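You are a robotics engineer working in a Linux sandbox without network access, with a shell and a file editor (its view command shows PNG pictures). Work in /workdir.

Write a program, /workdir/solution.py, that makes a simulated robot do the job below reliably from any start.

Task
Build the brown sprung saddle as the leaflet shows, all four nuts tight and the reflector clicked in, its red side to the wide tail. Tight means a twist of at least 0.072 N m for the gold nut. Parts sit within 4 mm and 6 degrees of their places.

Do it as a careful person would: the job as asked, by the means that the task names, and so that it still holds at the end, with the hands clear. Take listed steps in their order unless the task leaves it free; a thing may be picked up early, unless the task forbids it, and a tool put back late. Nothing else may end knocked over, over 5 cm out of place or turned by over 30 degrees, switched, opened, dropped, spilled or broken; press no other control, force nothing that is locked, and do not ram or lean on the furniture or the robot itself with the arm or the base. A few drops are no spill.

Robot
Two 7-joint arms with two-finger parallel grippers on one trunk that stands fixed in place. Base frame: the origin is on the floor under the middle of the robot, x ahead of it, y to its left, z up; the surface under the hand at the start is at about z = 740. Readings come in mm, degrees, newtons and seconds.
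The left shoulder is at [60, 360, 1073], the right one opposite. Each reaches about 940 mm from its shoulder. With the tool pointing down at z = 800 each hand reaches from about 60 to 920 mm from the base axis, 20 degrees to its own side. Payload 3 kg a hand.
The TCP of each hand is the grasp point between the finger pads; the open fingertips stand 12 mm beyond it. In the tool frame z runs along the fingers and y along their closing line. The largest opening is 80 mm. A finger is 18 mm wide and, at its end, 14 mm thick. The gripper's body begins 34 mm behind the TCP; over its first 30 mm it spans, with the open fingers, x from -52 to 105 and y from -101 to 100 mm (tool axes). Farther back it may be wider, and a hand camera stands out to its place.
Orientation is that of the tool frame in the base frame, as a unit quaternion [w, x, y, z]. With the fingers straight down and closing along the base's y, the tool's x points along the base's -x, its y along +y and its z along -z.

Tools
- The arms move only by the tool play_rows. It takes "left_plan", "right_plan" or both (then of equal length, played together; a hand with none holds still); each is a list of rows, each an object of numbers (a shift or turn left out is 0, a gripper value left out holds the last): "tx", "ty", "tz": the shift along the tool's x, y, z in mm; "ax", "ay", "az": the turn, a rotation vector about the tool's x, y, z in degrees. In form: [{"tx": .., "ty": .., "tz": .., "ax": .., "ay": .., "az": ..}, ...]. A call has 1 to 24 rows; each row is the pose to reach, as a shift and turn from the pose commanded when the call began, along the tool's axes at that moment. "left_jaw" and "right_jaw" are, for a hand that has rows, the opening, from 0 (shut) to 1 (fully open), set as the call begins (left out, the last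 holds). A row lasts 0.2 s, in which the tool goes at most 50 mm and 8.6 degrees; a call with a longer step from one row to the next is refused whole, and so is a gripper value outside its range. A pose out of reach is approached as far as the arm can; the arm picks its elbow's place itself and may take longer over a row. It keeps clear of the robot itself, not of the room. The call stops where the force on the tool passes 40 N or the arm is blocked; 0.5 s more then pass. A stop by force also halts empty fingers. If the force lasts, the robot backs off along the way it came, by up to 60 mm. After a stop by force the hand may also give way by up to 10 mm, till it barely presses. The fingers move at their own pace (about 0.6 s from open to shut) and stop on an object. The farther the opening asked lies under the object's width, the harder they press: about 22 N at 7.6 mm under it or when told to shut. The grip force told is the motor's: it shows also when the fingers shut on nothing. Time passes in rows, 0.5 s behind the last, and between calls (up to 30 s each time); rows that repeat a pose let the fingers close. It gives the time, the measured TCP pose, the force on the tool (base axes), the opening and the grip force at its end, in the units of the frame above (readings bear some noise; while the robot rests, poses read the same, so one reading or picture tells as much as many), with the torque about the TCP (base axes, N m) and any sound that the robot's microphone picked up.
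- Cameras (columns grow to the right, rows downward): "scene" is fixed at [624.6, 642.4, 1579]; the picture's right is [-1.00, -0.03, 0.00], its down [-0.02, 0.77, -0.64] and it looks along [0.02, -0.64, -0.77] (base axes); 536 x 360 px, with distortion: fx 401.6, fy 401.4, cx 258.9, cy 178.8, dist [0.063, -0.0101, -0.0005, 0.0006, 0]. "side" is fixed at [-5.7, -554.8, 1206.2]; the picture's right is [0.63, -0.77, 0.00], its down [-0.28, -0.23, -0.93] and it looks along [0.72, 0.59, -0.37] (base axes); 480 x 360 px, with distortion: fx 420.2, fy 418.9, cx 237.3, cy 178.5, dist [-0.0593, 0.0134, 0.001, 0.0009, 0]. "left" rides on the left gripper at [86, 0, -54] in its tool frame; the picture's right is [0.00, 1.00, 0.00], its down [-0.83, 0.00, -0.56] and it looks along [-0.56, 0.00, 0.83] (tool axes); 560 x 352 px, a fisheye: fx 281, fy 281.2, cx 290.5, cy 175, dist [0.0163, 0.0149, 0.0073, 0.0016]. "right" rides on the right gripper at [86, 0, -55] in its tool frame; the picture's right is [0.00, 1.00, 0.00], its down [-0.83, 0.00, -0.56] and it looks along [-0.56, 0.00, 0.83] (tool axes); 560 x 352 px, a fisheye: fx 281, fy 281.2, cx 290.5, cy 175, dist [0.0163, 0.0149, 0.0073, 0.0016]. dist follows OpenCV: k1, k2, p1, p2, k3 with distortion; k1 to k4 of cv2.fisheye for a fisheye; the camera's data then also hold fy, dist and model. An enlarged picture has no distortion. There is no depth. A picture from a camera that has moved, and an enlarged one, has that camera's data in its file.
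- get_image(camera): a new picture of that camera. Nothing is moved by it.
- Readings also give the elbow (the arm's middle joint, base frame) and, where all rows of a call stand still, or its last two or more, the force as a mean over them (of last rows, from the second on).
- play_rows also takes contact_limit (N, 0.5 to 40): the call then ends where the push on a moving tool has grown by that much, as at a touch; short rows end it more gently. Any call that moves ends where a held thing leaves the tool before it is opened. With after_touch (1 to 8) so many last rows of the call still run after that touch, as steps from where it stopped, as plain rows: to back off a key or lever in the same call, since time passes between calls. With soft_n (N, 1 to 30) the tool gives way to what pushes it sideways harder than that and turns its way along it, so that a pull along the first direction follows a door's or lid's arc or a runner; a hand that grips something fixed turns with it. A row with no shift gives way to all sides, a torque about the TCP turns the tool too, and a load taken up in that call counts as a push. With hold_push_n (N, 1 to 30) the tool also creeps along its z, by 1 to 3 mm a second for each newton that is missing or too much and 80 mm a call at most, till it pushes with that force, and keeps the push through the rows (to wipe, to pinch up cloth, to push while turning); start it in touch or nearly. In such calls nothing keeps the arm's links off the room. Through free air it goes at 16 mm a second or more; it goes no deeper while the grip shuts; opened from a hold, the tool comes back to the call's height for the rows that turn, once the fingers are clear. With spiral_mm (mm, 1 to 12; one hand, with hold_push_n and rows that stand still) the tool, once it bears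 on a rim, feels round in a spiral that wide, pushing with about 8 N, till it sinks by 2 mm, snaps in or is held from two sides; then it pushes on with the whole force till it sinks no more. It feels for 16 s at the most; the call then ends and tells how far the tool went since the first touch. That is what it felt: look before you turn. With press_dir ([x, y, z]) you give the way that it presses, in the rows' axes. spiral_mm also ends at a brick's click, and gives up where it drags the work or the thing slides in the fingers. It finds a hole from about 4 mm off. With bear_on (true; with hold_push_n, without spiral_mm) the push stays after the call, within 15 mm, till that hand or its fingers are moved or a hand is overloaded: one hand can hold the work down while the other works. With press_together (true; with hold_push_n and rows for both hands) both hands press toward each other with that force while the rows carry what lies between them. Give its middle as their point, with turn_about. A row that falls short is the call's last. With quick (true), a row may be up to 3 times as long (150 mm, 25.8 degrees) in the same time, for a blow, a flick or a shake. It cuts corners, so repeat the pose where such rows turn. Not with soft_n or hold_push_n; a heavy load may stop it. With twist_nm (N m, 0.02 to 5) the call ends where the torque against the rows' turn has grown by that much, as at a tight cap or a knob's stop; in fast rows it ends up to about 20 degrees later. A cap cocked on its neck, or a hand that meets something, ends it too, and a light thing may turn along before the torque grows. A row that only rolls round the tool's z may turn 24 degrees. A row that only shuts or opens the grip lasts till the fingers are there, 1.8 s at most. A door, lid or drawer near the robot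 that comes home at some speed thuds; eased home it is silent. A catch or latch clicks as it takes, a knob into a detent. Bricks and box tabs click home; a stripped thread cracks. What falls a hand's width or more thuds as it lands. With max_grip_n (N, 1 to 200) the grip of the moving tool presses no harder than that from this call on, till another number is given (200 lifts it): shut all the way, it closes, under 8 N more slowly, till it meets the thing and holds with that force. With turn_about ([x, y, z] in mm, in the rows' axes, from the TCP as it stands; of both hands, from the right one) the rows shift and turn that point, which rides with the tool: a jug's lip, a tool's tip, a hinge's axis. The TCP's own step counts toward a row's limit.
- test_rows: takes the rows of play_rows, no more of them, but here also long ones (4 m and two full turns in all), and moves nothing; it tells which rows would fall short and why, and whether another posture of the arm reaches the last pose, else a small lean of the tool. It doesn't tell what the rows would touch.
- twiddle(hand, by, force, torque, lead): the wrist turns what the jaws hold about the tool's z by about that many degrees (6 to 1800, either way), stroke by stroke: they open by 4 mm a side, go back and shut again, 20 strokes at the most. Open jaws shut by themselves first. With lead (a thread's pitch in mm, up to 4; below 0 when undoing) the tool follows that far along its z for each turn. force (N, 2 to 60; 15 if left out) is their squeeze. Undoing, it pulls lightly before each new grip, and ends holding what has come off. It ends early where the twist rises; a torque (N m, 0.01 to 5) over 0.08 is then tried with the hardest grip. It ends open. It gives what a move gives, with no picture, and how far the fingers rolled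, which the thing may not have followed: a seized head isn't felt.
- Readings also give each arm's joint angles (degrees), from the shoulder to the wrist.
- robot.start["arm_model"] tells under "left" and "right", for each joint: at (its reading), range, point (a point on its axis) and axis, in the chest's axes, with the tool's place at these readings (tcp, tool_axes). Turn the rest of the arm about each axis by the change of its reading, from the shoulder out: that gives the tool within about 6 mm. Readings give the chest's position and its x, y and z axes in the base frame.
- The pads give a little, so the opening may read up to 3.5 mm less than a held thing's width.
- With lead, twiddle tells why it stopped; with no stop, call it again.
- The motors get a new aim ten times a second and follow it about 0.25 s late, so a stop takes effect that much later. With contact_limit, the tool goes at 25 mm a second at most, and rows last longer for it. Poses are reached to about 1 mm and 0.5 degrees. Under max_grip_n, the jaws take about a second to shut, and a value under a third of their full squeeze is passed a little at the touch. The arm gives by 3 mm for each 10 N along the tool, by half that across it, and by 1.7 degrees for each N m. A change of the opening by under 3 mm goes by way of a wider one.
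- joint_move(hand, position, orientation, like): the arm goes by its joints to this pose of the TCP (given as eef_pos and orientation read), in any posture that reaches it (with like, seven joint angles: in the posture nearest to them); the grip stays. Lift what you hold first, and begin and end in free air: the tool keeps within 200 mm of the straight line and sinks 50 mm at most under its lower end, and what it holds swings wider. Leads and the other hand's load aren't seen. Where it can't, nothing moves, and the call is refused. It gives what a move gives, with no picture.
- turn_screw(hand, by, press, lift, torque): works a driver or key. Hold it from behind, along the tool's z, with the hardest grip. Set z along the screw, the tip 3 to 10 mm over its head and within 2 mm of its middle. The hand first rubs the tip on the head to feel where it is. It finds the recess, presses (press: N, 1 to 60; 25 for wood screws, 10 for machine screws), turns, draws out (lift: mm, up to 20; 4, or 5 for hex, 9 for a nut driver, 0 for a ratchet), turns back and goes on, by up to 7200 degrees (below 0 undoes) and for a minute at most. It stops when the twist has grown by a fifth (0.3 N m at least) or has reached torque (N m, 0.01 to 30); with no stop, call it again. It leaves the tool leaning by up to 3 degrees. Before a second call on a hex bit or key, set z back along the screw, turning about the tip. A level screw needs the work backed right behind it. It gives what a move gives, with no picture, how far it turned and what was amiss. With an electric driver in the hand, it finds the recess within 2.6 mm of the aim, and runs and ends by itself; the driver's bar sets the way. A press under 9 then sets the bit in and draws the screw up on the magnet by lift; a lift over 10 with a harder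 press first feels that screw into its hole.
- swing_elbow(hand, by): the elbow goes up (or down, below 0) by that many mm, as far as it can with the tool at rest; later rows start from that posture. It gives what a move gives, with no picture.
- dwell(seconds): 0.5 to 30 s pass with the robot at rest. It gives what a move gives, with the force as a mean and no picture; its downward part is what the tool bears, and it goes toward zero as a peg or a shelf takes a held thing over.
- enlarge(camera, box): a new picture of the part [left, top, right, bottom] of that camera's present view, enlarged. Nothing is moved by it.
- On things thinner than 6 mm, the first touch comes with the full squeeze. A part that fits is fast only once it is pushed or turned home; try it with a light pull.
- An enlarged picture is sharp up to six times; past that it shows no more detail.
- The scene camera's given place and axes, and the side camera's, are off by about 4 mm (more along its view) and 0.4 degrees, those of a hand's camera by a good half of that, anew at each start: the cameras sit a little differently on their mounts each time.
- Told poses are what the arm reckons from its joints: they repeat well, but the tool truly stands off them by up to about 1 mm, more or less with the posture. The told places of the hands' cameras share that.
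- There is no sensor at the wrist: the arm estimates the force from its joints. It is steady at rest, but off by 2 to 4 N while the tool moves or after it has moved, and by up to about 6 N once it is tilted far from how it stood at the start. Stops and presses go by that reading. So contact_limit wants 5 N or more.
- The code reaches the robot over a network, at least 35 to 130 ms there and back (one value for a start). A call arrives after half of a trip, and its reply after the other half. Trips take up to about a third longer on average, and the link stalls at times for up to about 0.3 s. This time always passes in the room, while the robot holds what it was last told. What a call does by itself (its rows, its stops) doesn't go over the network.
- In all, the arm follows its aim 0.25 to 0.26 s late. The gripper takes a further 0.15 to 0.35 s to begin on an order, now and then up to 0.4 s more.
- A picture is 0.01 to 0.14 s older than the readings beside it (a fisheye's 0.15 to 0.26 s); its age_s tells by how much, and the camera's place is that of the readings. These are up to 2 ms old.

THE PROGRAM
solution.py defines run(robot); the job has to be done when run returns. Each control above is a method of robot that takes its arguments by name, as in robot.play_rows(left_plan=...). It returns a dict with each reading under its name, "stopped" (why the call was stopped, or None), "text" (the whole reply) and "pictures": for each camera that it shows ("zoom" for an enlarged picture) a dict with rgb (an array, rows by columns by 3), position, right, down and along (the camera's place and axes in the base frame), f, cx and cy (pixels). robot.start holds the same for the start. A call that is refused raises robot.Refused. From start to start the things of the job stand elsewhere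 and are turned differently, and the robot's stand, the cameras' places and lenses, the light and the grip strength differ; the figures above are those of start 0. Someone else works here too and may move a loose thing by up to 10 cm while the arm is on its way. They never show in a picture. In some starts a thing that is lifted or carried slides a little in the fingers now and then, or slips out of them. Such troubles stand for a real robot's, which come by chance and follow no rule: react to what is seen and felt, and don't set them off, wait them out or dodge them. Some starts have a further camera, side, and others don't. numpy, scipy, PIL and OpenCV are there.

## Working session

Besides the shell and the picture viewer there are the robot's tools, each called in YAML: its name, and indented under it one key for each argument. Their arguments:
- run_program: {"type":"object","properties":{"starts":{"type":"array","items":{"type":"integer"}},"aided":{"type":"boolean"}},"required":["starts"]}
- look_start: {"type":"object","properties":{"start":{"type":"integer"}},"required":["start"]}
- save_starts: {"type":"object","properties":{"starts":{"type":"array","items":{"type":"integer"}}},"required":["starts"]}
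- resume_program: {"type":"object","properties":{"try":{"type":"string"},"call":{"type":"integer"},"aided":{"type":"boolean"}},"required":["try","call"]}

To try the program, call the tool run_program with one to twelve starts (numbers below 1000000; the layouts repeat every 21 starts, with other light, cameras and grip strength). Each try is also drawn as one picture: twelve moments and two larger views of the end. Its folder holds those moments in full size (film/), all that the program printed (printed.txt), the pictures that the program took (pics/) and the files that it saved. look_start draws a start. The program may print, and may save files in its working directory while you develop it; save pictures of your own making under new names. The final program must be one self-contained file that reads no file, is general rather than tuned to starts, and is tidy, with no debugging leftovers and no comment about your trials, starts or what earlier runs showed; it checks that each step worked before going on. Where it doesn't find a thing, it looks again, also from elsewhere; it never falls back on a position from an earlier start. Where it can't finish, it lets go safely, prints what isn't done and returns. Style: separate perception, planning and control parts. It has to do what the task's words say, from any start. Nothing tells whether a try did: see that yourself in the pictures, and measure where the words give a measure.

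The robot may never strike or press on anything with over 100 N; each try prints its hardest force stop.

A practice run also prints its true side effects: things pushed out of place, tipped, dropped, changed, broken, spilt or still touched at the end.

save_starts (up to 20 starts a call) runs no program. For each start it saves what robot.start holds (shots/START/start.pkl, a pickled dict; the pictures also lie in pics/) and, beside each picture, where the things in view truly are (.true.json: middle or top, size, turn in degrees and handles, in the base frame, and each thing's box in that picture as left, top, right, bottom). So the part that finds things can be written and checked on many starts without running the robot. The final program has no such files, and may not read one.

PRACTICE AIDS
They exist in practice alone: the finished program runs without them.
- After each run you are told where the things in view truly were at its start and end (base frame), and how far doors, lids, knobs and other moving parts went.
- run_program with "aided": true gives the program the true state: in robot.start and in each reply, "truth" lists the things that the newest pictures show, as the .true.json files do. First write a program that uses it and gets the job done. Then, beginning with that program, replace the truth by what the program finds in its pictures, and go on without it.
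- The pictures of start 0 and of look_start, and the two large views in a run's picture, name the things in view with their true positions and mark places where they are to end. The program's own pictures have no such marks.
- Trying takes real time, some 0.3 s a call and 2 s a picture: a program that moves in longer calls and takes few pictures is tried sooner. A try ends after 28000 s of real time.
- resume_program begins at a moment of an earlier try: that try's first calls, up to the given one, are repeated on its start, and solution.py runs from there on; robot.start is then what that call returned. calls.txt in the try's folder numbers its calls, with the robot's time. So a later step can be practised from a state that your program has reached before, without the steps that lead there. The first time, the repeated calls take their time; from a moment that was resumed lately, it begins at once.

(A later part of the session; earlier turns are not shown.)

```bash
cd /workdir; cat src/44_job.py; cat dev/rimtest.py; cat dev/refltest.py; cat dev/par.sh; cat dev/lib.py
```

```text
class Builder(Crew):
    """Carries the leaflet's steps out."""

    def install(self, kind, seat):
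        """Gets a part of this kind onto its seat, trying anew when something goes wrong; tells whether it did."""
        for _ in range(8):
            try:
                self.recover()
                part = self.scene.on(kind, seat) or self.bring(kind, seat)
                if kind is NUT:
                    self.tighten(part)
                return True
            except (Trouble, self.robot.Refused) as trouble:
                print(f"{kind.name}: {trouble}")
                if isinstance(trouble, Slip):
                    self.scene.loose.append(self.scene.fallen(trouble.part))
        return False

    def recover(self):
        """Leaves both hands empty and clear of everything."""
        for arm in self.arms:
            self.withdraw(arm)
            if arm.held:
                self.put_down(arm, spare_places(self.scene, arm.held.kind, self.scene.relief()))

    def bring(self, kind, seat):
        for _ in range(4):
            part, pick = self.choose(kind, seat)
            self.pick_up(part, pick)
            if pick.spare is None:
                return self.set_on(pick.arm, seat)
            self.put_down(pick.arm, [pick.spare])
        raise Trouble("no grip suits its seat")

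    def choose(self, kind, seat):
        """A loose part of this kind that has just been seen closely, and the way to pick it up."""
        scene, first_survey, stuck = self.scene, self.surveys, []
        for _ in range(16):
            least = kind.sure if self.surveys < first_survey + 2 else kind.doubtful
            lead, arm = self.likeliest(kind, seat, least, stuck)
            if lead is not None:
                least = kind.doubtful if lead.laid else least
                seen = [part for part in self.inspect(lead, arm) if part.kind is kind and part.support > least]
                for part in sorted(seen, key=lambda part: -part.support):
                    pick = plan_pick(self.arms, scene, part, seat, self.shunned)
                    if pick:
                        return part, pick
                stuck += [part for part in seen if not self.drag(part)]
            elif self.surveys < first_survey + 3:
                self.survey()
            else:
                break
        scene.decoys.clear()
        raise Trouble("none is to be found where a hand can take it")

    def likeliest(self, kind, seat, least, stuck):
        """The loose part that is most worth a close look in the search for a kind, and the arm that might take it."""
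        leads = [(2 * NEVER, None, None)]
        for part in self.scene.loose:
            if part.kind is kind and (part.support > least or not part.close) and part not in stuck:
                pick = plan_pick(self.arms, self.scene, part, seat, self.shunned)
                doubt = 20 * (part.support > 0 and not self.scene.is_credible(part)) - 40 * (part.support or kind.sure)
                leads.append((min(pick.cost if pick else NEVER, 12) + doubt, part, pick and pick.arm))
            elif part.kind.look == kind.look and not part.close and self.scene.has_too_many(part.kind):
                leads.append((NEVER + part.support, part, None))
        return min(leads, key=lambda lead: lead[0])[1:]

    def drag(self, part):
        """Slides a part toward a place where it can be gripped; tells whether there was a way to try that."""
        scene, drag = self.scene, plan_drag(self.arms, self.scene, part, self.shunned)
        if drag is None:
            return False
        arm = drag.arm
        self.shunned.append(drag.tool)
        self.travel(arm, arm.reach.pulled_in(aloft(arm, drag.tool, scene.relief())), drag.opening, rest=4)
        arm.follow([raised(drag.tool, arm.aim[2, 3] - drag.tool[2, 3])])
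        start = raised(drag.tool, 4 * drag.hooked)
        if arm.ease(start) or arm.ease(start):
            if drag.hooked:
                arm.ease(raised(drag.tool, -5), 7)
                start = raised(drag.tool, min(arm.at[2, 3] - drag.tool[2, 3] - 1.5, 0))
            arm.play([start] + arm.reach.path(start, shifted(start, drag.shift), 5), contact_limit=25)
            part.at = shifted(part.at, (arm.at - start)[:3, 3] * (0.8, 0.8, 0))
        part.support, part.close = 0.0, False
        self.withdraw(arm)
        return True

    def pick_up(self, part, pick):
        arm, kind, scene = pick.arm, part.kind, self.scene
        self.travel(arm, arm.reach.pulled_in(aloft(arm, pick.tool, scene.relief())), WIDEST, rest=2)
        view = arm.look(around(pick.at[:3, 3], kind.radius + 15))
        now = fit_part(kind, pick.at, [view], scene.screens(part), (1.5, 1.5, 0.3), 1, 1.5)
        if now.support < min(0.7 * part.support, 1.4 * kind.doubtful):
            part.support, part.close = 0.0, False
            self.shunned.append(pick.tool)
            raise Trouble("it is not to be seen where it was")
        tool = shifted(pick.tool, np.clip((now.at - pick.at)[:3, 3], -2, 2))
        arm.play([raised(tool, arm.aim[2, 3] - tool[2, 3])], pick.opening)
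        if not arm.ease(tool):
            arm.ease(tool)
        if arm.at[2, 3] > tool[2, 3] + 2:
            self.shunned.append(tool)
            raise Trouble("the fingers met something on their way down")
        arm.set_jaws(0)
        if not gripped(arm.width, pick.width, 1 + pick.excess):
            arm.set_jaws(pick.opening)
            self.shunned.append(tool)
            raise Trouble("the fingers did not close on it as they should")
        scene.loose.remove(part)
        arm.held, arm.span = Part(kind, inverse(pick.grip)), pick.width
        self.withdraw(arm)

    def let_go(self, arm):
        """Takes the push off the held part, opens the fingers and lifts them away; returns where the part was left."""
        at, arm.held = arm.at @ arm.held.at, None
        arm.play([raised(arm.aim, max(0.0, arm.at[2, 3] - arm.aim[2, 3]))], arm.width + GAPE - 1)
        return at

    def put_down(self, arm, places):
        """Sets the held part down at the first of the places that suits, or else as it is held."""
        kind, relief = arm.held.kind, self.scene.relief()
        turns = ((place, plan_setting(arm, place, relief, any_turn)) for any_turn in (kind.turns, True) for place in places)
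        place = next((place @ turn for place, turn in turns if turn is not None), None)
        if place is None:
            place = pose(places[0][:3, 3] if places else self.scene.fallen(Part(kind, arm.aim)).at[:3, 3],
                         (arm.aim @ arm.held.at)[:3, :3])
        tool = place @ inverse(arm.held.at)
        self.travel(arm, aloft(arm, tool, relief))
        if not arm.ease(raised(tool, -4)):
            arm.ease(raised(tool, -4))
        part = Part(kind, self.let_go(arm))
        part.laid = True
        self.scene.loose.append(part)
        self.withdraw(arm)

    def line_up(self, arm, seat):
        """Looks at the held part and its seat together; returns the tool's pose that brings the one onto the other."""
        scene, kind = self.scene, arm.held.kind
        for _ in range(3):
            turn = plan_setting(arm, scene.saddle @ seat, scene.relief_for(seat), kind.turns, FIRST_STROKE if kind is NUT else 0)
            if turn is None:
                break
            planned = scene.saddle @ seat @ turn @ inverse(arm.held.at)
            views = self.views_over(arm, planned, kind.entry + CRUISE, carry(scene.saddle, kind.landmarks(seat)))
            arm.held = fit_held(arm.held, [arm.own(view) for view in views])
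            fit = fit_saddle(scene, views)
            if fit.support > 0.25:
                scene.saddle = fit.at
            tool = seating_pose(arm.held, planned, scene.saddle @ seat)
            if (fit.support > 0.25 and arm.held.support > kind.doubtful and distance(tool, planned) < 6
                    and twist_between(tool, planned) < 6):
                return tool
        raise Trouble("it cannot be lined up with its seat")

    def set_on(self, arm, seat):
        """Lowers the held part onto its seat and leaves it there."""
        scene, kind = self.scene, arm.held.kind
        goal = pose((*seat[:2, 3], THREAD_START)) if kind is NUT else seat
        for _ in range(4):
            tool = self.line_up(arm, goal)
            arm.follow([raised(tool, arm.aim[2, 3] - tool[2, 3])])
            if self.lower(arm, tool):
                break
            arm.ease(raised(arm.aim, tool[2, 3] + kind.entry + 3 - arm.aim[2, 3]), 20)
            self.withdraw(arm)
        else:
            raise Trouble("it does not go down onto its seat")
        if kind is NUT:
            return self.start_thread(arm, goal)
        clicked, part = kind.clicks and "snap" in arm.heard, Part(kind, inverse(scene.saddle) @ self.let_go(arm))
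        scene.fitted.append(part)
        self.withdraw(arm)
        if not clicked:
            self.confirm(arm, part, seat)
        part.at = seat
        return part

    @staticmethod
    def lower(arm, tool):
        """Presses the held part down to where the tool's pose puts it; tells whether it came there."""
        kind = arm.held.kind
        for force in kind.presses:
            arm.ease(raised(tool, -kind.overshoot), force)
            if "snap" in arm.heard if kind.clicks else arm.at[2, 3] - tool[2, 3] < kind.slack:
                return True
        return arm.at[2, 3] - tool[2, 3] < kind.slack

    def confirm(self, arm, part, seat):
        """Makes sure that a part which has been let go sits on its seat."""
        scene, kind = self.scene, part.kind
        place = scene.saddle @ part.at
        place[2, 3] = (scene.saddle @ seat)[2, 3]
        arm.follow([arm.aim], WIDEST)
        view = arm.look(around(place[:3, 3], kind.radius + 15))
        seen = fit_part(kind, place, [view], scene.screens(part), (1, 1, 1.5), 1.5, 3)
        if not is_seated(seen, scene.saddle @ seat):
            views = self.views_of(place[:3, 3], kind.radius + 40, arm)
            scene.saddle = fit_saddle(scene, views).at
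            seen = fit_placed(kind, place, views, scene.screens(part), range(0, int(kind.entry) + 1, 7))
        if not is_seated(seen, scene.saddle @ seat):
            scene.fitted.remove(part)
            scene.loose.append(seen if seen.support > kind.doubtful else scene.fallen(seen))
            raise Trouble("it does not sit on its seat")

    def start_thread(self, arm, goal):
        """Gives the held nut, which touches its stud, a first stroke and lets go of it."""
        scene = self.scene
        axis = arm.aim @ arm.held.at
        turn = spin(heading((inverse(scene.saddle) @ axis)[:3, 0]))
        arm.play([raised(arm.aim, -0.7)])
        turned = arm.screw(pose(axis[:3, 3]), FIRST_STROKE, 8, PITCH)
        nut = Part(NUT, goal @ turn @ screwed(turned), arm.held.support)
        self.let_go(arm)
        scene.fitted.append(nut)
        self.withdraw(arm)
        return nut

    def tighten(self, nut):
        """Runs a nut down its stud until a fresh grip can hardly turn it any more."""
        scene = self.scene
        for _ in range(20):
            strokes = plan_strokes(self.arms, scene, nut, self.shunned)
            if strokes is None:
                raise Trouble("no hand can turn it")
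            arm, place = strokes.arm, scene.saddle @ nut.at
            views = self.views_over(arm, place @ strokes.grip, 0, [place[:3, 3]])
            seen = fit_placed(NUT, place, views, scene.screens(nut))
            if seen.support < 0.8 * NUT.doubtful:
                scene.fitted.remove(nut)
                scene.loose.append(scene.fallen(seen))
                raise Trouble("it has not stayed on its stud")
            off = (seen.at - place)[:3, 3]
            scene.saddle = shifted(scene.saddle, off * (1, 1, 0))
            nut.at = pose(nut.at[:3, 3] + UP * off[2] * (abs(off[2]) > 1.2)) @ spin(heading((inverse(scene.saddle) @ seen.at)[:3, 0]))
            turned, stopped = self.run_strokes(nut, strokes, pose(seen.at[:3, 3]) @ spin(heading(seen.at[:3, 0])))
            if stopped and turned < 20:
                if nut.at[2, 3] < NUT_SEAT + 1.2:
                    return
                self.shunned.append(place @ strokes.grip)
        raise Trouble("it does not come tight")

    def run_strokes(self, nut, strokes, axis):
        """One run of strokes on a nut; tells how far it turned, and whether its twist stopped the hand."""
        arm, start, turned, stopped = strokes.arm, axis @ strokes.grip, 0.0, False
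        brisk = 18 if strokes.upright else 8
        arm.follow([raised(start, arm.aim[2, 3] - start[2, 3])], NUT_GAPE + 2)
        if arm.ease(start) or arm.ease(start):
            while not stopped and turned < strokes.total:
                if turned and arm.screw(axis, -strokes.sweep, brisk, opening=NUT_GAPE) != -strokes.sweep:
                    break
                arm.set_jaws(0)
                if not gripped(arm.width, NUT.widths[0]):
                    break
                left = nut.at[2, 3] - NUT_SEAT
                step, twist = (4, 0.2) if left < 0.1 else (7.5, 0.2) if left < 0.9 else (brisk, 0.35)
                got = arm.screw(axis, strokes.sweep, step, PITCH, twist_nm=twist)
                nut.at = nut.at @ screwed(got)
                turned, stopped = turned + got, got < strokes.sweep
            arm.set_jaws(NUT_GAPE)
        if not turned and not stopped:
            self.shunned.append(start)
        self.withdraw(arm)
        return turned, stopped

    def finish(self):
        """Lets go of whatever is still held, and takes both hands clear."""
        for step in [self.recover] * (self.scene is not None) + [functools.partial(self.park, arm) for arm in self.arms]:
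            try:
                step()
            except (Trouble, self.robot.Refused) as trouble:
                print(f"clearing the hands: {trouble}")


def run(robot):
    builder = Builder(robot)
    steps = [(kind, seat) for kind in KINDS for seat in kind.seats]
    try:
        builder.find_work()
        while steps and builder.install(*steps[0]):
            steps.pop(0)
    except (Trouble, robot.Refused) as trouble:
        print(trouble)
    builder.finish()
    print("Not done: " + ", ".join(kind.name for kind, _ in steps) if steps else "The saddle is built.")
import sys,time; sys.path.insert(0,'dev')
from lib import *
part=int(os.environ.get('PART',0)); parts=int(os.environ.get('PARTS',1))
def allfits(views,table=740.):
    ground = Relief(np.array([200, -500]), np.full((900, 1000), table - TABLE - 6))
    chart = Chart(views, ground, np.array([650, 0]), np.array([400, 450]), ())
    turns = [spin(turn) for turn in range(0, 360, 15)]
    rim = Shape(6).wire(RIM.wires[:, :3], 10); fits=[]
    P=chart.peaks(RED, [stencil(top_view(rim, turn), 5) for turn in turns], 60, 0.05, 2)
    for place, scores in P:
        for turn in turns[::2]:
            fits.append(fit_shape(RIM, pose([*place[:2], table - TABLE]) @ turn, views, [10, 10, 4, 0.3, 0.3, 8], 30, tolerance=2))
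    return fits,P
for n,d in enumerate(sorted(glob.glob('runs/02[1238]_*'))):
    if n%parts!=part or not os.path.exists(d+'/log.pkl'): continue
    R=Run(d[5:])
    tr=[R[k]['out'].at for k,l in enumerate(R.log[:16]) if l['f']=='fit_saddle' and R[k]['out'].support>.3]
    true=tr[0] if tr else pose((690,0,830))
    for k,l in enumerate(R.log[:3]):
        if l['f']!='find_saddle': continue
        e=R[k]; t0=time.time(); F,P=allfits(e['args'][0]); F.sort(key=lambda f:-f.support)
        ok=lambda f: distance(f.at,true)<16 and twist_between(f.at,true)<9
        b=F[0]; w=max((f.support for f in F if twist_between(f.at,b.at)>12 or distance(f.at,b.at)>20),default=0)
        o=e['out']
        print(d[5:],k,'OK ' if ok(b) else 'BAD',f"sup {b.support:.2f} other {w:.2f} err {(b.at-true)[:3,3].round()} {heading(b.at[:3,0]):.0f} peak {P[0][1].max():.2f}",'old',None if o is None else f'{(o-true)[:2,3].round()} {heading(o[:3,0]):.0f}',f'{time.time()-t0:.0f}s',flush=True)
import sys,time; sys.path.insert(0,'dev')
import lib
if len(sys.argv)>1 and sys.argv[1].endswith('.py'): exec(open(sys.argv[1]).read(),vars(lib))
from lib import *
part=int(os.environ.get('PART',0)); parts=int(os.environ.get('PARTS',1))
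for name,by,a,pics,t,out in pickle.load(open('dev/reflsets.pkl','rb'))[part::parts]:
    sc,V,c,half=thaw(a,pics); out=thaw(out)
    if name.startswith('020_start2'):
        s=raised(sc.saddle,6.5); sc=Scene(s,sc.leaflet)
    sc.missing=lambda kind:1*(kind is REFLECTOR)
    dec=[p for p in out if p.kind is RAIL and p.support>.5]
    t0=time.process_time(); F=spot_parts(sc,V,c,half,decoys=dec)
    inside=(np.abs(t['centre']-c)[:2]<np.array(half)-20).all()
    print(name,by,'IN ' if inside else 'out','|',' '.join(f"[{'T' if d<20 else 'f'} {p.support:.2f}"+(f" d{d:.0f} tilt{angle(p.at[:3,2],UP):.0f} yaw{wrapped(heading(p.at[:3,0])-t['yaw']-90):.0f}]" if d<20 else ']') for p in F for d in [np.linalg.norm(p.at[:3,3]-t['centre'])]),f'{time.process_time()-t0:.1f}s',flush=True)
#!/bin/bash
# runs a test in two halves
(PART=0 PARTS=2 OMP_NUM_THREADS=1 python3 "$@" > /tmp/par0.txt 2>&1 &
PART=1 PARTS=2 OMP_NUM_THREADS=1 python3 "$@" > /tmp/par1.txt 2>&1; wait); sort -V /tmp/par0.txt /tmp/par1.txt
import glob,sys,os
sys.path.insert(0,os.path.dirname(__file__))
for _f in sorted(glob.glob('/workdir/src/*.py')): exec(compile(open(_f).read(),_f,'exec'))
from mont import mont
from data import load
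np.set_printoptions(precision=2,suppress=True,linewidth=170)
def told(pic): return pose(pic['position'],np.c_[pic['right'],pic['down'],pic['along']])
def overlay(view,items,screens=(),scale=1):
    im=cv2.resize(view.rgb[:,:,::-1],None,fx=scale,fy=scale,interpolation=cv2.INTER_CUBIC)
    for shape,at in items:
        P,_,_,K=shape.contour(carry(inverse(at),view.eye))
        if not len(P): continue
        P=carry(at,P); s=view.sees(P,screens)
        for (u,v),k in zip((view.pixels(P[s])+.5)*scale-.5,K[s]):
            cv2.circle(im,(int(u*16),int(v*16)),14,[(0,255,0),(255,0,255),(0,255,255),(255,255,0),(0,0,255),(0,0,255)][k],-1,cv2.LINE_AA,4)
    return im
NAMES={'wide coil spring':WIDE_SPRING,'slim coil spring':SLIM_SPRING,'large spring cap':LARGE_CAP,'small spring cap':SMALL_CAP,'rail frame':RAIL,'gold nut':NUT,'tail reflector':REFLECTOR}
def judge(p,T,c=np.zeros(3)):
    at=p.at[:3,3]+(p.at[:3,:3]@[-2.5,0,6] if p.kind is RAIL else 0)
    T=[t for t in T if t['name'] in NAMES]
    t=min(T,key=lambda t:np.linalg.norm(at-t['centre'])); e=at-t['centre']; tilt=angle(p.at[:3,2],UP)
    if p.kind.look==SHINY: tilt=min(tilt,180-tilt)
    ok='FALSE' if np.linalg.norm(e)>15 else 'KIND' if NAMES[t['name']] is not p.kind else 'POSE' if np.linalg.norm(e)>3.5 or abs(tilt-(min(t['tilt'],180-t['tilt']) if p.kind.look==SHINY else t['tilt']))>8 else 'ok'
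    y=''
    if p.kind in (RAIL,REFLECTOR,NUT) and ok!='FALSE' and tilt<45:
        y=wrapped(heading(p.at[:3,0])-t['yaw']-90,60 if p.kind is NUT else 360); ok=ok if abs(y)<8 else 'YAW'; y=f'dyaw {y:.1f}'
    return ok,t,f"{ok:5s} {p.kind.name:11s} sup {p.support:.2f} sc {getattr(p,'score',0):.2f} at {(p.at[:3,3]-c).round()} "+('' if ok=='FALSE' else f"err {e.round(1)} tilt {tilt:.0f}/{t['tilt']} {y}")
import pickle
exec(open('/workdir/dev/frozen.py').read())
class Run:
    def __init__(s,d):
        d=f'/workdir/runs/{d}' if os.path.isdir(f'/workdir/runs/{d}') else glob.glob(f'/workdir/runs/{d}*')[0]
        vars(s).update(pickle.load(open(d+'/log.pkl','rb')))
    def __getitem__(s,k): return thaw(s.log[k],s.pics)
```

```bash
cd /workdir; cat dev/sub.py; cat dev/build.py; ls dev; ls runs | tail -15; sed -n 1,90p runs/028_start57/dev.txt | cut -c1-220
```

```text
def sub(p,*pairs):
    p='/workdir/src/'+p.split('/')[-1]; s=open(p).read()
    for a,b in pairs:
        assert s.count(a)==1,(p,a,s.count(a))
        s=s.replace(a,b)
    open(p,'w').write(s)
"""build.py [dev] [stop=N] [resume=RUNDIR:CALL] [extra=FILE]"""
import sys,glob,pickle,base64,zlib
opt=dict((a.split('=')+[''])[:2] for a in sys.argv[1:])
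s=''.join(open(f).read() for f in sorted(glob.glob('/workdir/src/*.py')))
if opt:
    s+='\n\n'+open('/workdir/dev/frozen.py').read()+open('/workdir/dev/post.py').read()
    if 'stop' in opt: s+=f"STOP_AT={opt['stop']}\n"
    if 'max' in opt: s+=f"MAXTROUBLE={opt['max']}\n"
    if 'resume' in opt:
        d,c=opt['resume'].split(':'); S=pickle.load(open(d+'/log.pkl','rb'))['checks'][int(c)]
        s+=f"RESUME={base64.b64encode(zlib.compress(pickle.dumps(S)))!r}\nRESUME_CALL={c}\n"
    if 'extra' in opt: s+=open(opt['extra']).read()
compile(s,'solution.py','exec')
open('/workdir/solution.py','w').write(s); print(len(s.split('\n')),'lines')
base.py
build.py
chk.py
collect.py
cover.py
data.py
dims.py
dims2.py
dragdbg.py
dragtest.py
dragtest2.py
errs.py
explore.py
explore2.py
fing.py
fix.py
frozen.py
hard.py
heldtest.py
helpers.py
leaf.py
leaflets.pkl
lib.py
mech.py
mech2.py
mech3.py
mech4.py
mech5.py
mont.py
par.sh
plantest.py
post.py
reflsets.pkl
reflsets.py
refltest.py
rimtest.py
show.py
span.sh
spotall.py
spr.py
springtest.py
sub.py
t2.py
t_yellow.py
tri.py
tri1.py
025_start21
026_start21
027_start21
028_start20
028_start42
028_start43
028_start44
028_start45
028_start49
028_start50
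028_start51
028_start52
028_start53
028_start57
028_start59
[4 5s] #0 find_saddle/find_work 2s [689.3  -2.  830. ] [0.  0.  2.3]
[4 5s] #1 find_leaflet/find_work 2s [908.6   9.2 738.9] [-0.3  0.   1.8]
[6 12s] #2 find_mount/calibrate 0s [ 1.9  1.2 -0.3] sup 0.90
[14 23s] #3 find_mount/calibrate 0s [ 2.6 -2.5 -3.3] sup 0.89
[23 32s] #4 fit_saddle/<genexpr> 4s moved [ 2.1  2.5 -0.2] -2.3 sup 0.49 n 1318
[23 32s] #5 fit_saddle/<genexpr> 5s moved [ 2.1  2.5 -0.2] -2.3 sup 0.49 n 1318
[23 32s] #6 spot_parts/_chart 64s 
        small cap [ 816.5 -189.8  762.3] tilt 31 sup 0.72
        large cap [521.4 336.2 750.3] tilt 34 sup 0.66
        small cap [ 568.1 -215.8  759.9] tilt 12 sup 0.59
        large cap [640.7 211.6 758.3] tilt 5 sup 0.70
        rail frame [768.2 244.4 764.6] tilt 0 sup 0.81
        slim spring [ 868.1 -102.2  766.8] tilt 1 sup 0.56
        wide spring [545.4 171.6 767.5] tilt 3 sup 0.64
        wide spring [616.9 328.4 768.5] tilt 5 sup 0.57
        slim spring [ 889.9 -282.3  757.4] tilt 92 sup 0.55
        slim spring [881.  -96.4 757.7] tilt 7 sup 0.36
        nut [ 702.1 -188.9  766.5] tilt 3 sup 0.53
        nut [ 702.1 -244.3  766.3] tilt 3 sup 0.50
        nut [ 750.5 -189.7  768.2] tilt 174 sup 0.52
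        nut [ 750.8 -243.5  768.3] tilt 174 sup 0.54
        reflector [954.9 437.1 769.7] tilt 16 sup 0.38
        reflector [874.4 432.1 767.3] tilt 24 sup 0.45
        reflector [919.2 434.2 763.2] tilt 7 sup 0.31
        reflector [ 619.4 -332.3  772.9] tilt 2 sup 0.57
        reflector [834.  442.6 761.7] tilt 7 sup 0.34
        reflector [816.9   6.2 837.8] tilt 9 sup 0.25
[23 32s] ========= wide spring [-60.  55.  23.]
[23 32s] #7 plan_pick/likeliest 1s [616.9 328.4 768.5] cost 1.6 left lean 5 turn 14 str 460 griplean 0 skew 0 spare False
[23 32s] #8 plan_pick/likeliest 1s [545.4 171.6 767.5] cost 0.4 right lean 3 turn -4 str 638 griplean 0 skew 0 spare False
[27 66s] #9 fit_part/refit 0s wide spring [545.1 173.  771.5] tilt 0 sup 0.59 moved [-0.4  1.4  4.1]
[27 66s] #10 spot_parts/inspect 4s 
        large cap [639.9 211.8 757.3] tilt 1 sup 0.64
        wide spring [545.1 172.9 772. ] tilt 1 sup 0.59
[27 66s] #11 polished/inspect 5s wide spring [545.2 173.2 774. ] tilt 0 sup 0.62 moved [0.1 0.2 2. ]
[27 66s] #12 plan_pick/choose 1s [545.2 173.2 774. ] cost 0.1 right lean 0 turn -8 str 638 griplean 0 skew 0 spare False
[29 78s] #13 fit_part/pick_up 0s wide spring [545.3 173.2 773.9] tilt 0 sup 0.72 moved [ 0.1  0.  -0.1]
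[31 82s]    ease True short [ 0.2 -0.  -0.4] F [0.1, -1.4, -0.9] w 55.1
[32 84s]    jaws 42.5 grip 25.0 F [-0.2, -1.7, -1.1] off [ 0.1 -0.1 -0.4]
[37 90s] #14 fit_held/line_up 3s moved [-0.1  0.  -0.2] axis [ 0.2 -0.3  0. ] wide spring [626.8  31.  953.6] tilt 1 sup 0.66
[37 90s] #15 fit_saddle/line_up 2s moved [-0.2 -0.1 -0. ] 0.0 sup 0.45 n 475
[39 101s]    ease True short [0.1 0.3 1.4] F [0.0, -1.0, 2.4] w 42.5
[43 106s] #16 fit_part/confirm 0s wide spring [631.2  55.8 851.7] tilt 0 sup 0.66 moved [ 0. -0. -1.]
[43 106s] ========= wide spring [-60. -55.  23.]
[43 106s] #17 plan_pick/likeliest 1s [616.9 328.4 768.5] cost 1.6 left lean 5 turn 14 str 460 griplean 0 skew 0 spare False
[48 116s] #18 fit_part/refit 0s wide spring [615.8 327.8 771.2] tilt 1 sup 0.57 moved [-1.  -0.6  2.7]
[48 116s] #19 spot_parts/inspect 9s 
        wide spring [615.1 327.6 773.1] tilt 0 sup 0.63
[48 116s] #20 polished/inspect 4s wide spring [615.7 327.5 773.8] tilt 0 sup 0.64 moved [ 0.7 -0.   0.7]
[48 116s] #21 plan_pick/choose 1s [615.7 327.5 773.8] cost 0.0 left lean 0 turn 1 str 476 griplean 0 skew 0 spare False
[50 132s] #22 fit_part/pick_up 0s wide spring [615.8 327.5 773.8] tilt 0 sup 0.78 moved [ 0.  -0.1 -0. ]
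[52 136s]    ease True short [ 0.5 -0.1 -0.1] F [0.7, 0.7, -0.7] w 55.1
[53 138s]    jaws 41.0 grip 24.7 F [0.9, 0.6, -0.7] off [-0.3  0.1  0.1]
[55 142s]     reply ['stopped in row 8 (left hand): the held thing left the tool; the commanded pose is now the measured one']  {}
[55 142s] PRINT wide spring: it has slipped out of the fingers
[55 142s] #23 plan_pick/likeliest 1s [615.8 327.5 774.5] cost 0.0 left lean 0 turn -0 str 475 griplean 0 skew 0 spare False
[59 147s] #24 fit_part/refit 0s wide spring [614.8 337.7 769.8] tilt 2 sup 0.57 moved [-0.9 10.2 -4.8]
[59 147s] #25 spot_parts/inspect 17s 
        large cap [639.4 211.9 757.8] tilt 1 sup 0.68
        small cap [521.1 335.6 761. ] tilt 8 sup 0.28
        rail frame [767.5 242.8 754.3] tilt 6 sup 0.31
        slim spring [612.2 337.6 779.2] tilt 3 sup 0.59
        slim spring [623.9 340.5 765.4] tilt 7 sup 0.61
        reflector [705.4 285.9 786.7] tilt 11 sup 0.34
[59 147s] #26 polished/inspect 4s slim spring [612.2 337.6 779.2] tilt 3 sup 0.59 moved [0. 0. 0.]
[59 147s] #27 polished/inspect 3s slim spring [623.9 340.5 765.4] tilt 7 sup 0.61 moved [0. 0. 0.]
[64 180s] #28 fit_part/refit 0s slim spring [ 889.4 -281.4  756.2] tilt 91 sup 0.48 moved [-0.5  0.9 -1.2]
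[64 180s] #29 spot_parts/inspect 3s 
        slim spring [ 889.4 -281.4  756.2] tilt 91 sup 0.48
[64 180s] #30 polished/inspect 4s slim spring [ 895.7 -280.5  756.2] tilt 90 sup 0.58 moved [6.3 0.9 0. ]
[68 190s] #31 fit_part/refit 0s slim spring [ 868.7 -101.5  763.6] tilt 0 sup 0.56 moved [ 0.6  0.7 -3.1]
[68 190s] #32 spot_parts/inspect 7s 
        slim spring [ 868.7 -101.5  763.6] tilt 0 sup 0.56
[68 190s] #33 polished/inspect 4s slim spring [ 868.7 -101.5  762.3] tilt 0 sup 0.60 moved [ 0.  -0.  -1.3]
[85 228s] #34 spot_parts/_chart 72s 
        small cap [ 815.9 -188.8  762. ] tilt 31 sup 0.62
        large cap [521.3 335.  753.5] tilt 33 sup 0.59
        large cap [639.1 209.  758. ] tilt 3 sup 0.66
        small cap [ 567.2 -214.   758. ] tilt 5 sup 0.63
        rail frame [767.1 242.3 763.4] tilt 0 sup 0.78
        slim spring [ 895.1 -279.8  755.7] tilt 89 sup 0.56
        wide spring [614.3 336.2 775.1] tilt 3 sup 0.59
        slim spring [ 867.4 -103.   766.6] tilt 1 sup 0.59
        nut [ 700.6 -188.2  766.4] tilt 7 sup 0.51
        nut [ 752.8 -187.9  760.8] tilt 175 sup 0.48
        nut [ 700.8 -243.2  766.5] tilt 4 sup 0.53
        nut [ 752.7 -243.   766.3] tilt 2 sup 0.47
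        nut [928.8 443.8 745.5] tilt 22 sup 0.31
        nut [902.7 439.1 744.9] tilt 23 sup 0.29
        reflector [835.8 442.8 756.7] tilt 16 sup 0.31
```

```bash
cd /workdir; python3 dev/show.py 028_start57 25; cat dev/show.py; cat dev/springtest.py; cat dev/post.py | head -150
```

```text
import sys; sys.path.insert(0,'dev')
from lib import *
R=Run(sys.argv[1]); ims=[]
for k in map(int,sys.argv[2:]):
    e=R[k]; f=e['f']
    if f=='fit_saddle':
        sc,V=e['args'][:2]
        for v in V: ims.append(overlay(v,[(STUDS_SHAPE,e['out'].at)],sc.screens()))
    elif f=='fit_held':
        for v in e['args'][1]: ims.append(overlay(v,[(e['out'].kind.shape,e['out'].at)]))
    elif f in('fit_part','fit_placed'):
        for v in e['args'][2]: ims.append(overlay(v,[(e['out'].kind.shape,e['out'].at)],e['args'][3]))
    elif f=='polished':
        for v in e['args'][1]: ims.append(overlay(v,[(e['out'].kind.shape,e['out'].at)],e['args'][2]))
    elif f=='spot_parts':
        for v in e['args'][1]: ims.append(overlay(v,[(p.kind.shape,p.at) for p in e['out']]))
n=len(ims); cols=min(n,4) if n>4 else min(n,2) if n==4 else n
mont(ims,'/tmp/a.png',cols,int(os.environ.get('SZ',480 if n>4 else 640)))
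import sys,time; sys.path.insert(0,'dev')
import lib
from lib import *
part=int(os.environ.get('PART',0)); parts=int(os.environ.get('PARTS',1))
for n,d in enumerate(sorted(glob.glob('runs/02[1-3]_*'))):
    if n%parts!=part or not os.path.exists(d+'/log.pkl'): continue
    R=Run(d[5:])
    for k,l in enumerate(R.log):
        if l['f']!='polished': continue
        if 'spring' not in str(l['out']): continue
        e=R[k]; old=e['out']
        if not isinstance(old.kind,Spring): continue
        t0=time.time(); new=polished(*e['args']); dt=time.time()-t0
        T=[t for t in e['truth'] if 'coil' in t['name']]; t=min(T,key=lambda t:np.linalg.norm(old.at[:3,3]-t['centre']))
        def er(p): 
            a=p.kind.aliases(p.at)[0]
            return f"{p.support:.2f} {(p.at[:3,3]-t['centre']).round(1)} tilt {angle(a[:3,2],UP)-min(t['tilt'],180-t['tilt']):.0f} ph {wrapped(heading(a[:3,0])-t['yaw']):.0f}"
        if max(np.linalg.norm(p.at[:3,3]-t['centre']) for p in (old,new))>2.8 or k<14: print(d[5:],k,er(old),'->',er(new),f'{dt:.1f}s',flush=True)
import pickle,time,sys,traceback,base64,zlib
np.set_printoptions(precision=1,suppress=True,linewidth=200)
DEV=dict(calls=0,t=0.,truth=[],log=[],moves=[],text=[],depth=0,checks={})
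NAMES={'wide coil spring':WIDE_SPRING,'slim coil spring':SLIM_SPRING,'large spring cap':LARGE_CAP,'small spring cap':SMALL_CAP,'rail frame':RAIL,'gold nut':NUT,'tail reflector':REFLECTOR}
def note(*a): DEV['text'].append(f"[{DEV['calls']} {DEV['t']:.0f}s] "+' '.join(map(str,a)))
_print=print
def print(*a):
    note('PRINT',*a); _print(f"[{DEV['calls']}]",*a); DEV['troubles']=DEV.get('troubles',0)+1
    if DEV['troubles']>MAXTROUBLE and sys._getframe(1).f_code.co_name=='install': raise RuntimeError('too many troubles')
MAXTROUBLE=5
_hs=hand_shape
def hand_shape(o):
    s=_hs(o); _HANDS[id(s)]=o; return s
class Spy:
    def __init__(s,r): s._r=r; s.start=r.start; s.Refused=r.Refused
    def __getattr__(s,name):
        def call(**kw):
            r=getattr(s._r,name)(**kw)
            if DEV['calls']>1700: raise RuntimeError('too many calls')
            DEV['calls']+=1; DEV['t']=r.get('time',DEV['t'])
            if r.get('truth') and name in('enlarge','get_image'): DEV['truth']=r['truth']
            extra=[l for l in r['text'].split('\n') if not l.startswith(('stops so far','left_','right_','chest','time')) and 'joints allow a turn' not in l] if name=='play_rows' else []
            if r.get('stopped') or extra: note('    reply',[e[:150] for e in extra],r.get('stopped') if r.get('stopped') not in extra else '',{k:v for k,v in kw.items() if 'plan' not in k})
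            DEV['moves'].append((DEV['calls'],name,{k:(v[-1],len(v)) if 'plan' in k else v for k,v in kw.items()},{k:v for k,v in r.items() if k not in('pictures','text','truth')}))
            return r
        return call
def vs_truth(kind,at):
    T=[t for t in DEV['truth'] if NAMES.get(t['name']) is kind]
    if not T: return ''
    c=at[:3,3]+(at[:3,:3]@[-2.5,0,6] if kind is RAIL else 0); t=min(T,key=lambda t:np.linalg.norm(c-t['centre']))
    y=f" dyaw {wrapped(heading(at[:3,0])-t['yaw']-90,60 if kind is NUT else 360):.0f}" if kind in(RAIL,NUT,REFLECTOR) else ''
    return f" err {c-t['centre']} truetilt {t['tilt']}{y}"
def show(p,T=np.eye(4)): return f"{p.kind.name} {(T@p.at)[:3,3]} tilt {angle((T@p.at)[:3,2],UP):.0f} sup {p.support:.2f}{vs_truth(p.kind,T@p.at)}"
def tool_text(arm,T): return f"{arm.name} lean {angle(T[:3,2],-UP):.0f} turn {sum(arm.reach.turn(T)):.0f} str {arm.reach.stretch(T):.0f}"
def spy(name,say):
    f=globals()[name]
    def g(*a,**k):
        if DEV['depth']: return f(*a,**k)
        args=freeze(a); DEV['depth']+=1; t0=time.process_time()
        try: r=f(*a,**k)
        finally: DEV['depth']-=1
        DEV['log'].append(dict(f=name,by=sys._getframe(1).f_code.co_name,call=DEV['calls'],args=args,out=freeze(r),truth=DEV['truth']))
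        note(f"#{len(DEV['log'])-1} {name}/{DEV['log'][-1]['by']} {time.process_time()-t0:.0f}s",say(r,*a)); return r
    globals()[name]=g
def saddle_text(r,sc,*a):
    t=[t for t in DEV['truth'] if t['name']=='brown saddle']
    return f"moved {(r.at-sc.saddle)[:3,3]} {rotvec(r.at@inverse(sc.saddle))[2]:.1f} sup {r.support:.2f} n {len(r.weights)}"+(f" err {r.at[:3,3]-t[0]['centre']-[0,0,5]} yaw {rotvec(r.at)[2]:.1f}/{t[0]['yaw']+90}" if t else '')
spy('find_saddle',lambda r,*a:None if r is None else f"{r[:3,3]} {rotvec(r)}")
spy('find_leaflet',lambda r,*a:None if r is None else f"{r[:3,3]} {rotvec(r)}")
spy('find_mount',lambda r,*a:f"{(r.at-MOUNT)[:3,3]} sup {r.support:.2f}")
spy('spot_parts',lambda r,*a:''.join('\n        '+show(p) for p in r))
spy('polished',lambda r,p,*a:show(r)+f" moved {(r.at-p.at)[:3,3]}")
spy('fit_part',lambda r,k,g,*a:show(r)+f" moved {(r.at-g)[:3,3]}")
spy("fit_placed",lambda r,k,g,*a:show(r)+f" moved {(r.at-g)[:3,3]}")
spy('fit_saddle',saddle_text)
spy('fit_held',lambda r,h,*a:f"moved {(r.at-h.at)[:3,3]} axis {rotvec(swing(h.at[:3,2],r.at[:3,2]))} "+show(r,DEV['arm'].at))
spy('plan_pick',lambda r,arms,sc,p,*a:f"{p.at[:3,3]} "+('NONE' if r is None else f"cost {r.cost:.1f} {tool_text(r.arm,r.tool)} griplean {angle(r.grip[:3,2],-UP):.0f} skew {twist_between(r.tool,r.at@r.grip):.0f} spare {r.spare is not None}"))
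spy('plan_strokes',lambda r,arms,sc,n,*a:f"nut z {n.at[2,3]:.2f} "+('NONE' if r is None else f"sweep {r.sweep} cost {r.cost:.1f} {tool_text(r.arm,sc.saddle@n.at@r.grip)}"))
if 'plan_drag' in globals(): spy('plan_drag',lambda r,*a:'NONE' if r is None else f"{tool_text(r.arm,r.tool)} open {r.opening} hooked {r.hooked} slopes {np.degrees(np.arcsin(r.tool[2,:2]))} by {r.shift} cost {r.cost:.1f}")
def after(cls,name,say):
    f=getattr(cls,name)
    def g(self,*a,**k):
        r=f(self,*a,**k); s=say(r,self,*a)
        if s: note('  ',s)
        return r
    setattr(cls,name,g)
_look=Arm.look
def look(self,*a,**k):
    DEV['arm']=self; aim=self.aim; v=_look(self,*a,**k); tool=v.frame@inverse(self.mount)
    DEV['moves'].append((DEV['calls'],'look',self.name,dict(aim=aim,tool=tool,at=self.at))); return v
Arm.look=look
def last(arm,key): return [m for m in DEV['moves'] if m[1]=='play_rows'][-1][3][arm.name+'_'+key]
after(Arm,'ease',lambda r,s,goal,*a:f"ease {r} short {(s.at-goal)[:3,3]} F {last(s,'contact_force')} w {s.width}")
after(Arm,'set_jaws',lambda r,s,o:f"jaws {s.width} grip {last(s,'grip_force')} F {last(s,'contact_force')} off {(s.at-s.aim)[:3,3]}" if o==0 else '')
after(Arm,'screw',lambda r,s,ax,by,step,*a:f"screw {by} step {step} got {r:.0f} T {last(s,'torque')[2]} F {last(s,'contact_force')} w {s.width} off {(s.at-s.aim)[:3,3]}" if by>0 or r!=by else '')
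after(Arm,'unwind',lambda r,s:f'UNWOUND {s.joints} off {(s.at-s.reach.parking)[:3,3]}')
_install=Builder.install
def install(self,kind,seat):
    DEV['checks'][DEV['calls']]=freeze(dict(scene=self.scene,arms=self.arms,shunned=self.shunned,surveys=self.surveys))
    note('=========',kind.name,seat[:3,3])
    if STOP_AT is not None and KINDS.index(kind)>=STOP_AT: return False
    return _install(self,kind,seat)
Builder.install=install
STOP_AT=None; RESUME=None; EXTRA=None
_find=Builder.find_work
def find_work(self):
    if RESUME is None: return _find(self)
    S=thaw(pickle.loads(zlib.decompress(base64.b64decode(RESUME))))
    for arm,old in zip(self.arms,S.pop('arms')): vars(arm).update(vars(old))
    vars(self).update(S)
    if EXTRA: EXTRA(self)
Builder.find_work=find_work
_run=run
def run(robot):
    if RESUME is not None:
        DEV['calls']=RESUME_CALL
        pics={n:robot.get_image(camera=n)['pictures'][n] for n in('left','right')}; DEV['calls']+=2
        robot.start['pictures']=pics; robot.start['arm_model']={n:{'point':[[60,y,0]]} for n,y in(('left',360),('right',-360))}
        robot.start.setdefault('chest position',[0,0,1073.])
    try: _run(Spy(robot))
    except Exception: note(traceback.format_exc()); _print(traceback.format_exc()[-700:])
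    finally:
        open('dev.txt','w').write('\n'.join(DEV['text'])+'\n')
        pickle.dump(dict(log=DEV['log'],moves=DEV['moves'],pics=PICS,checks=DEV['checks']),open('log.pkl','wb'))
        _print('calls',DEV['calls'],'time',DEV['t'])
```

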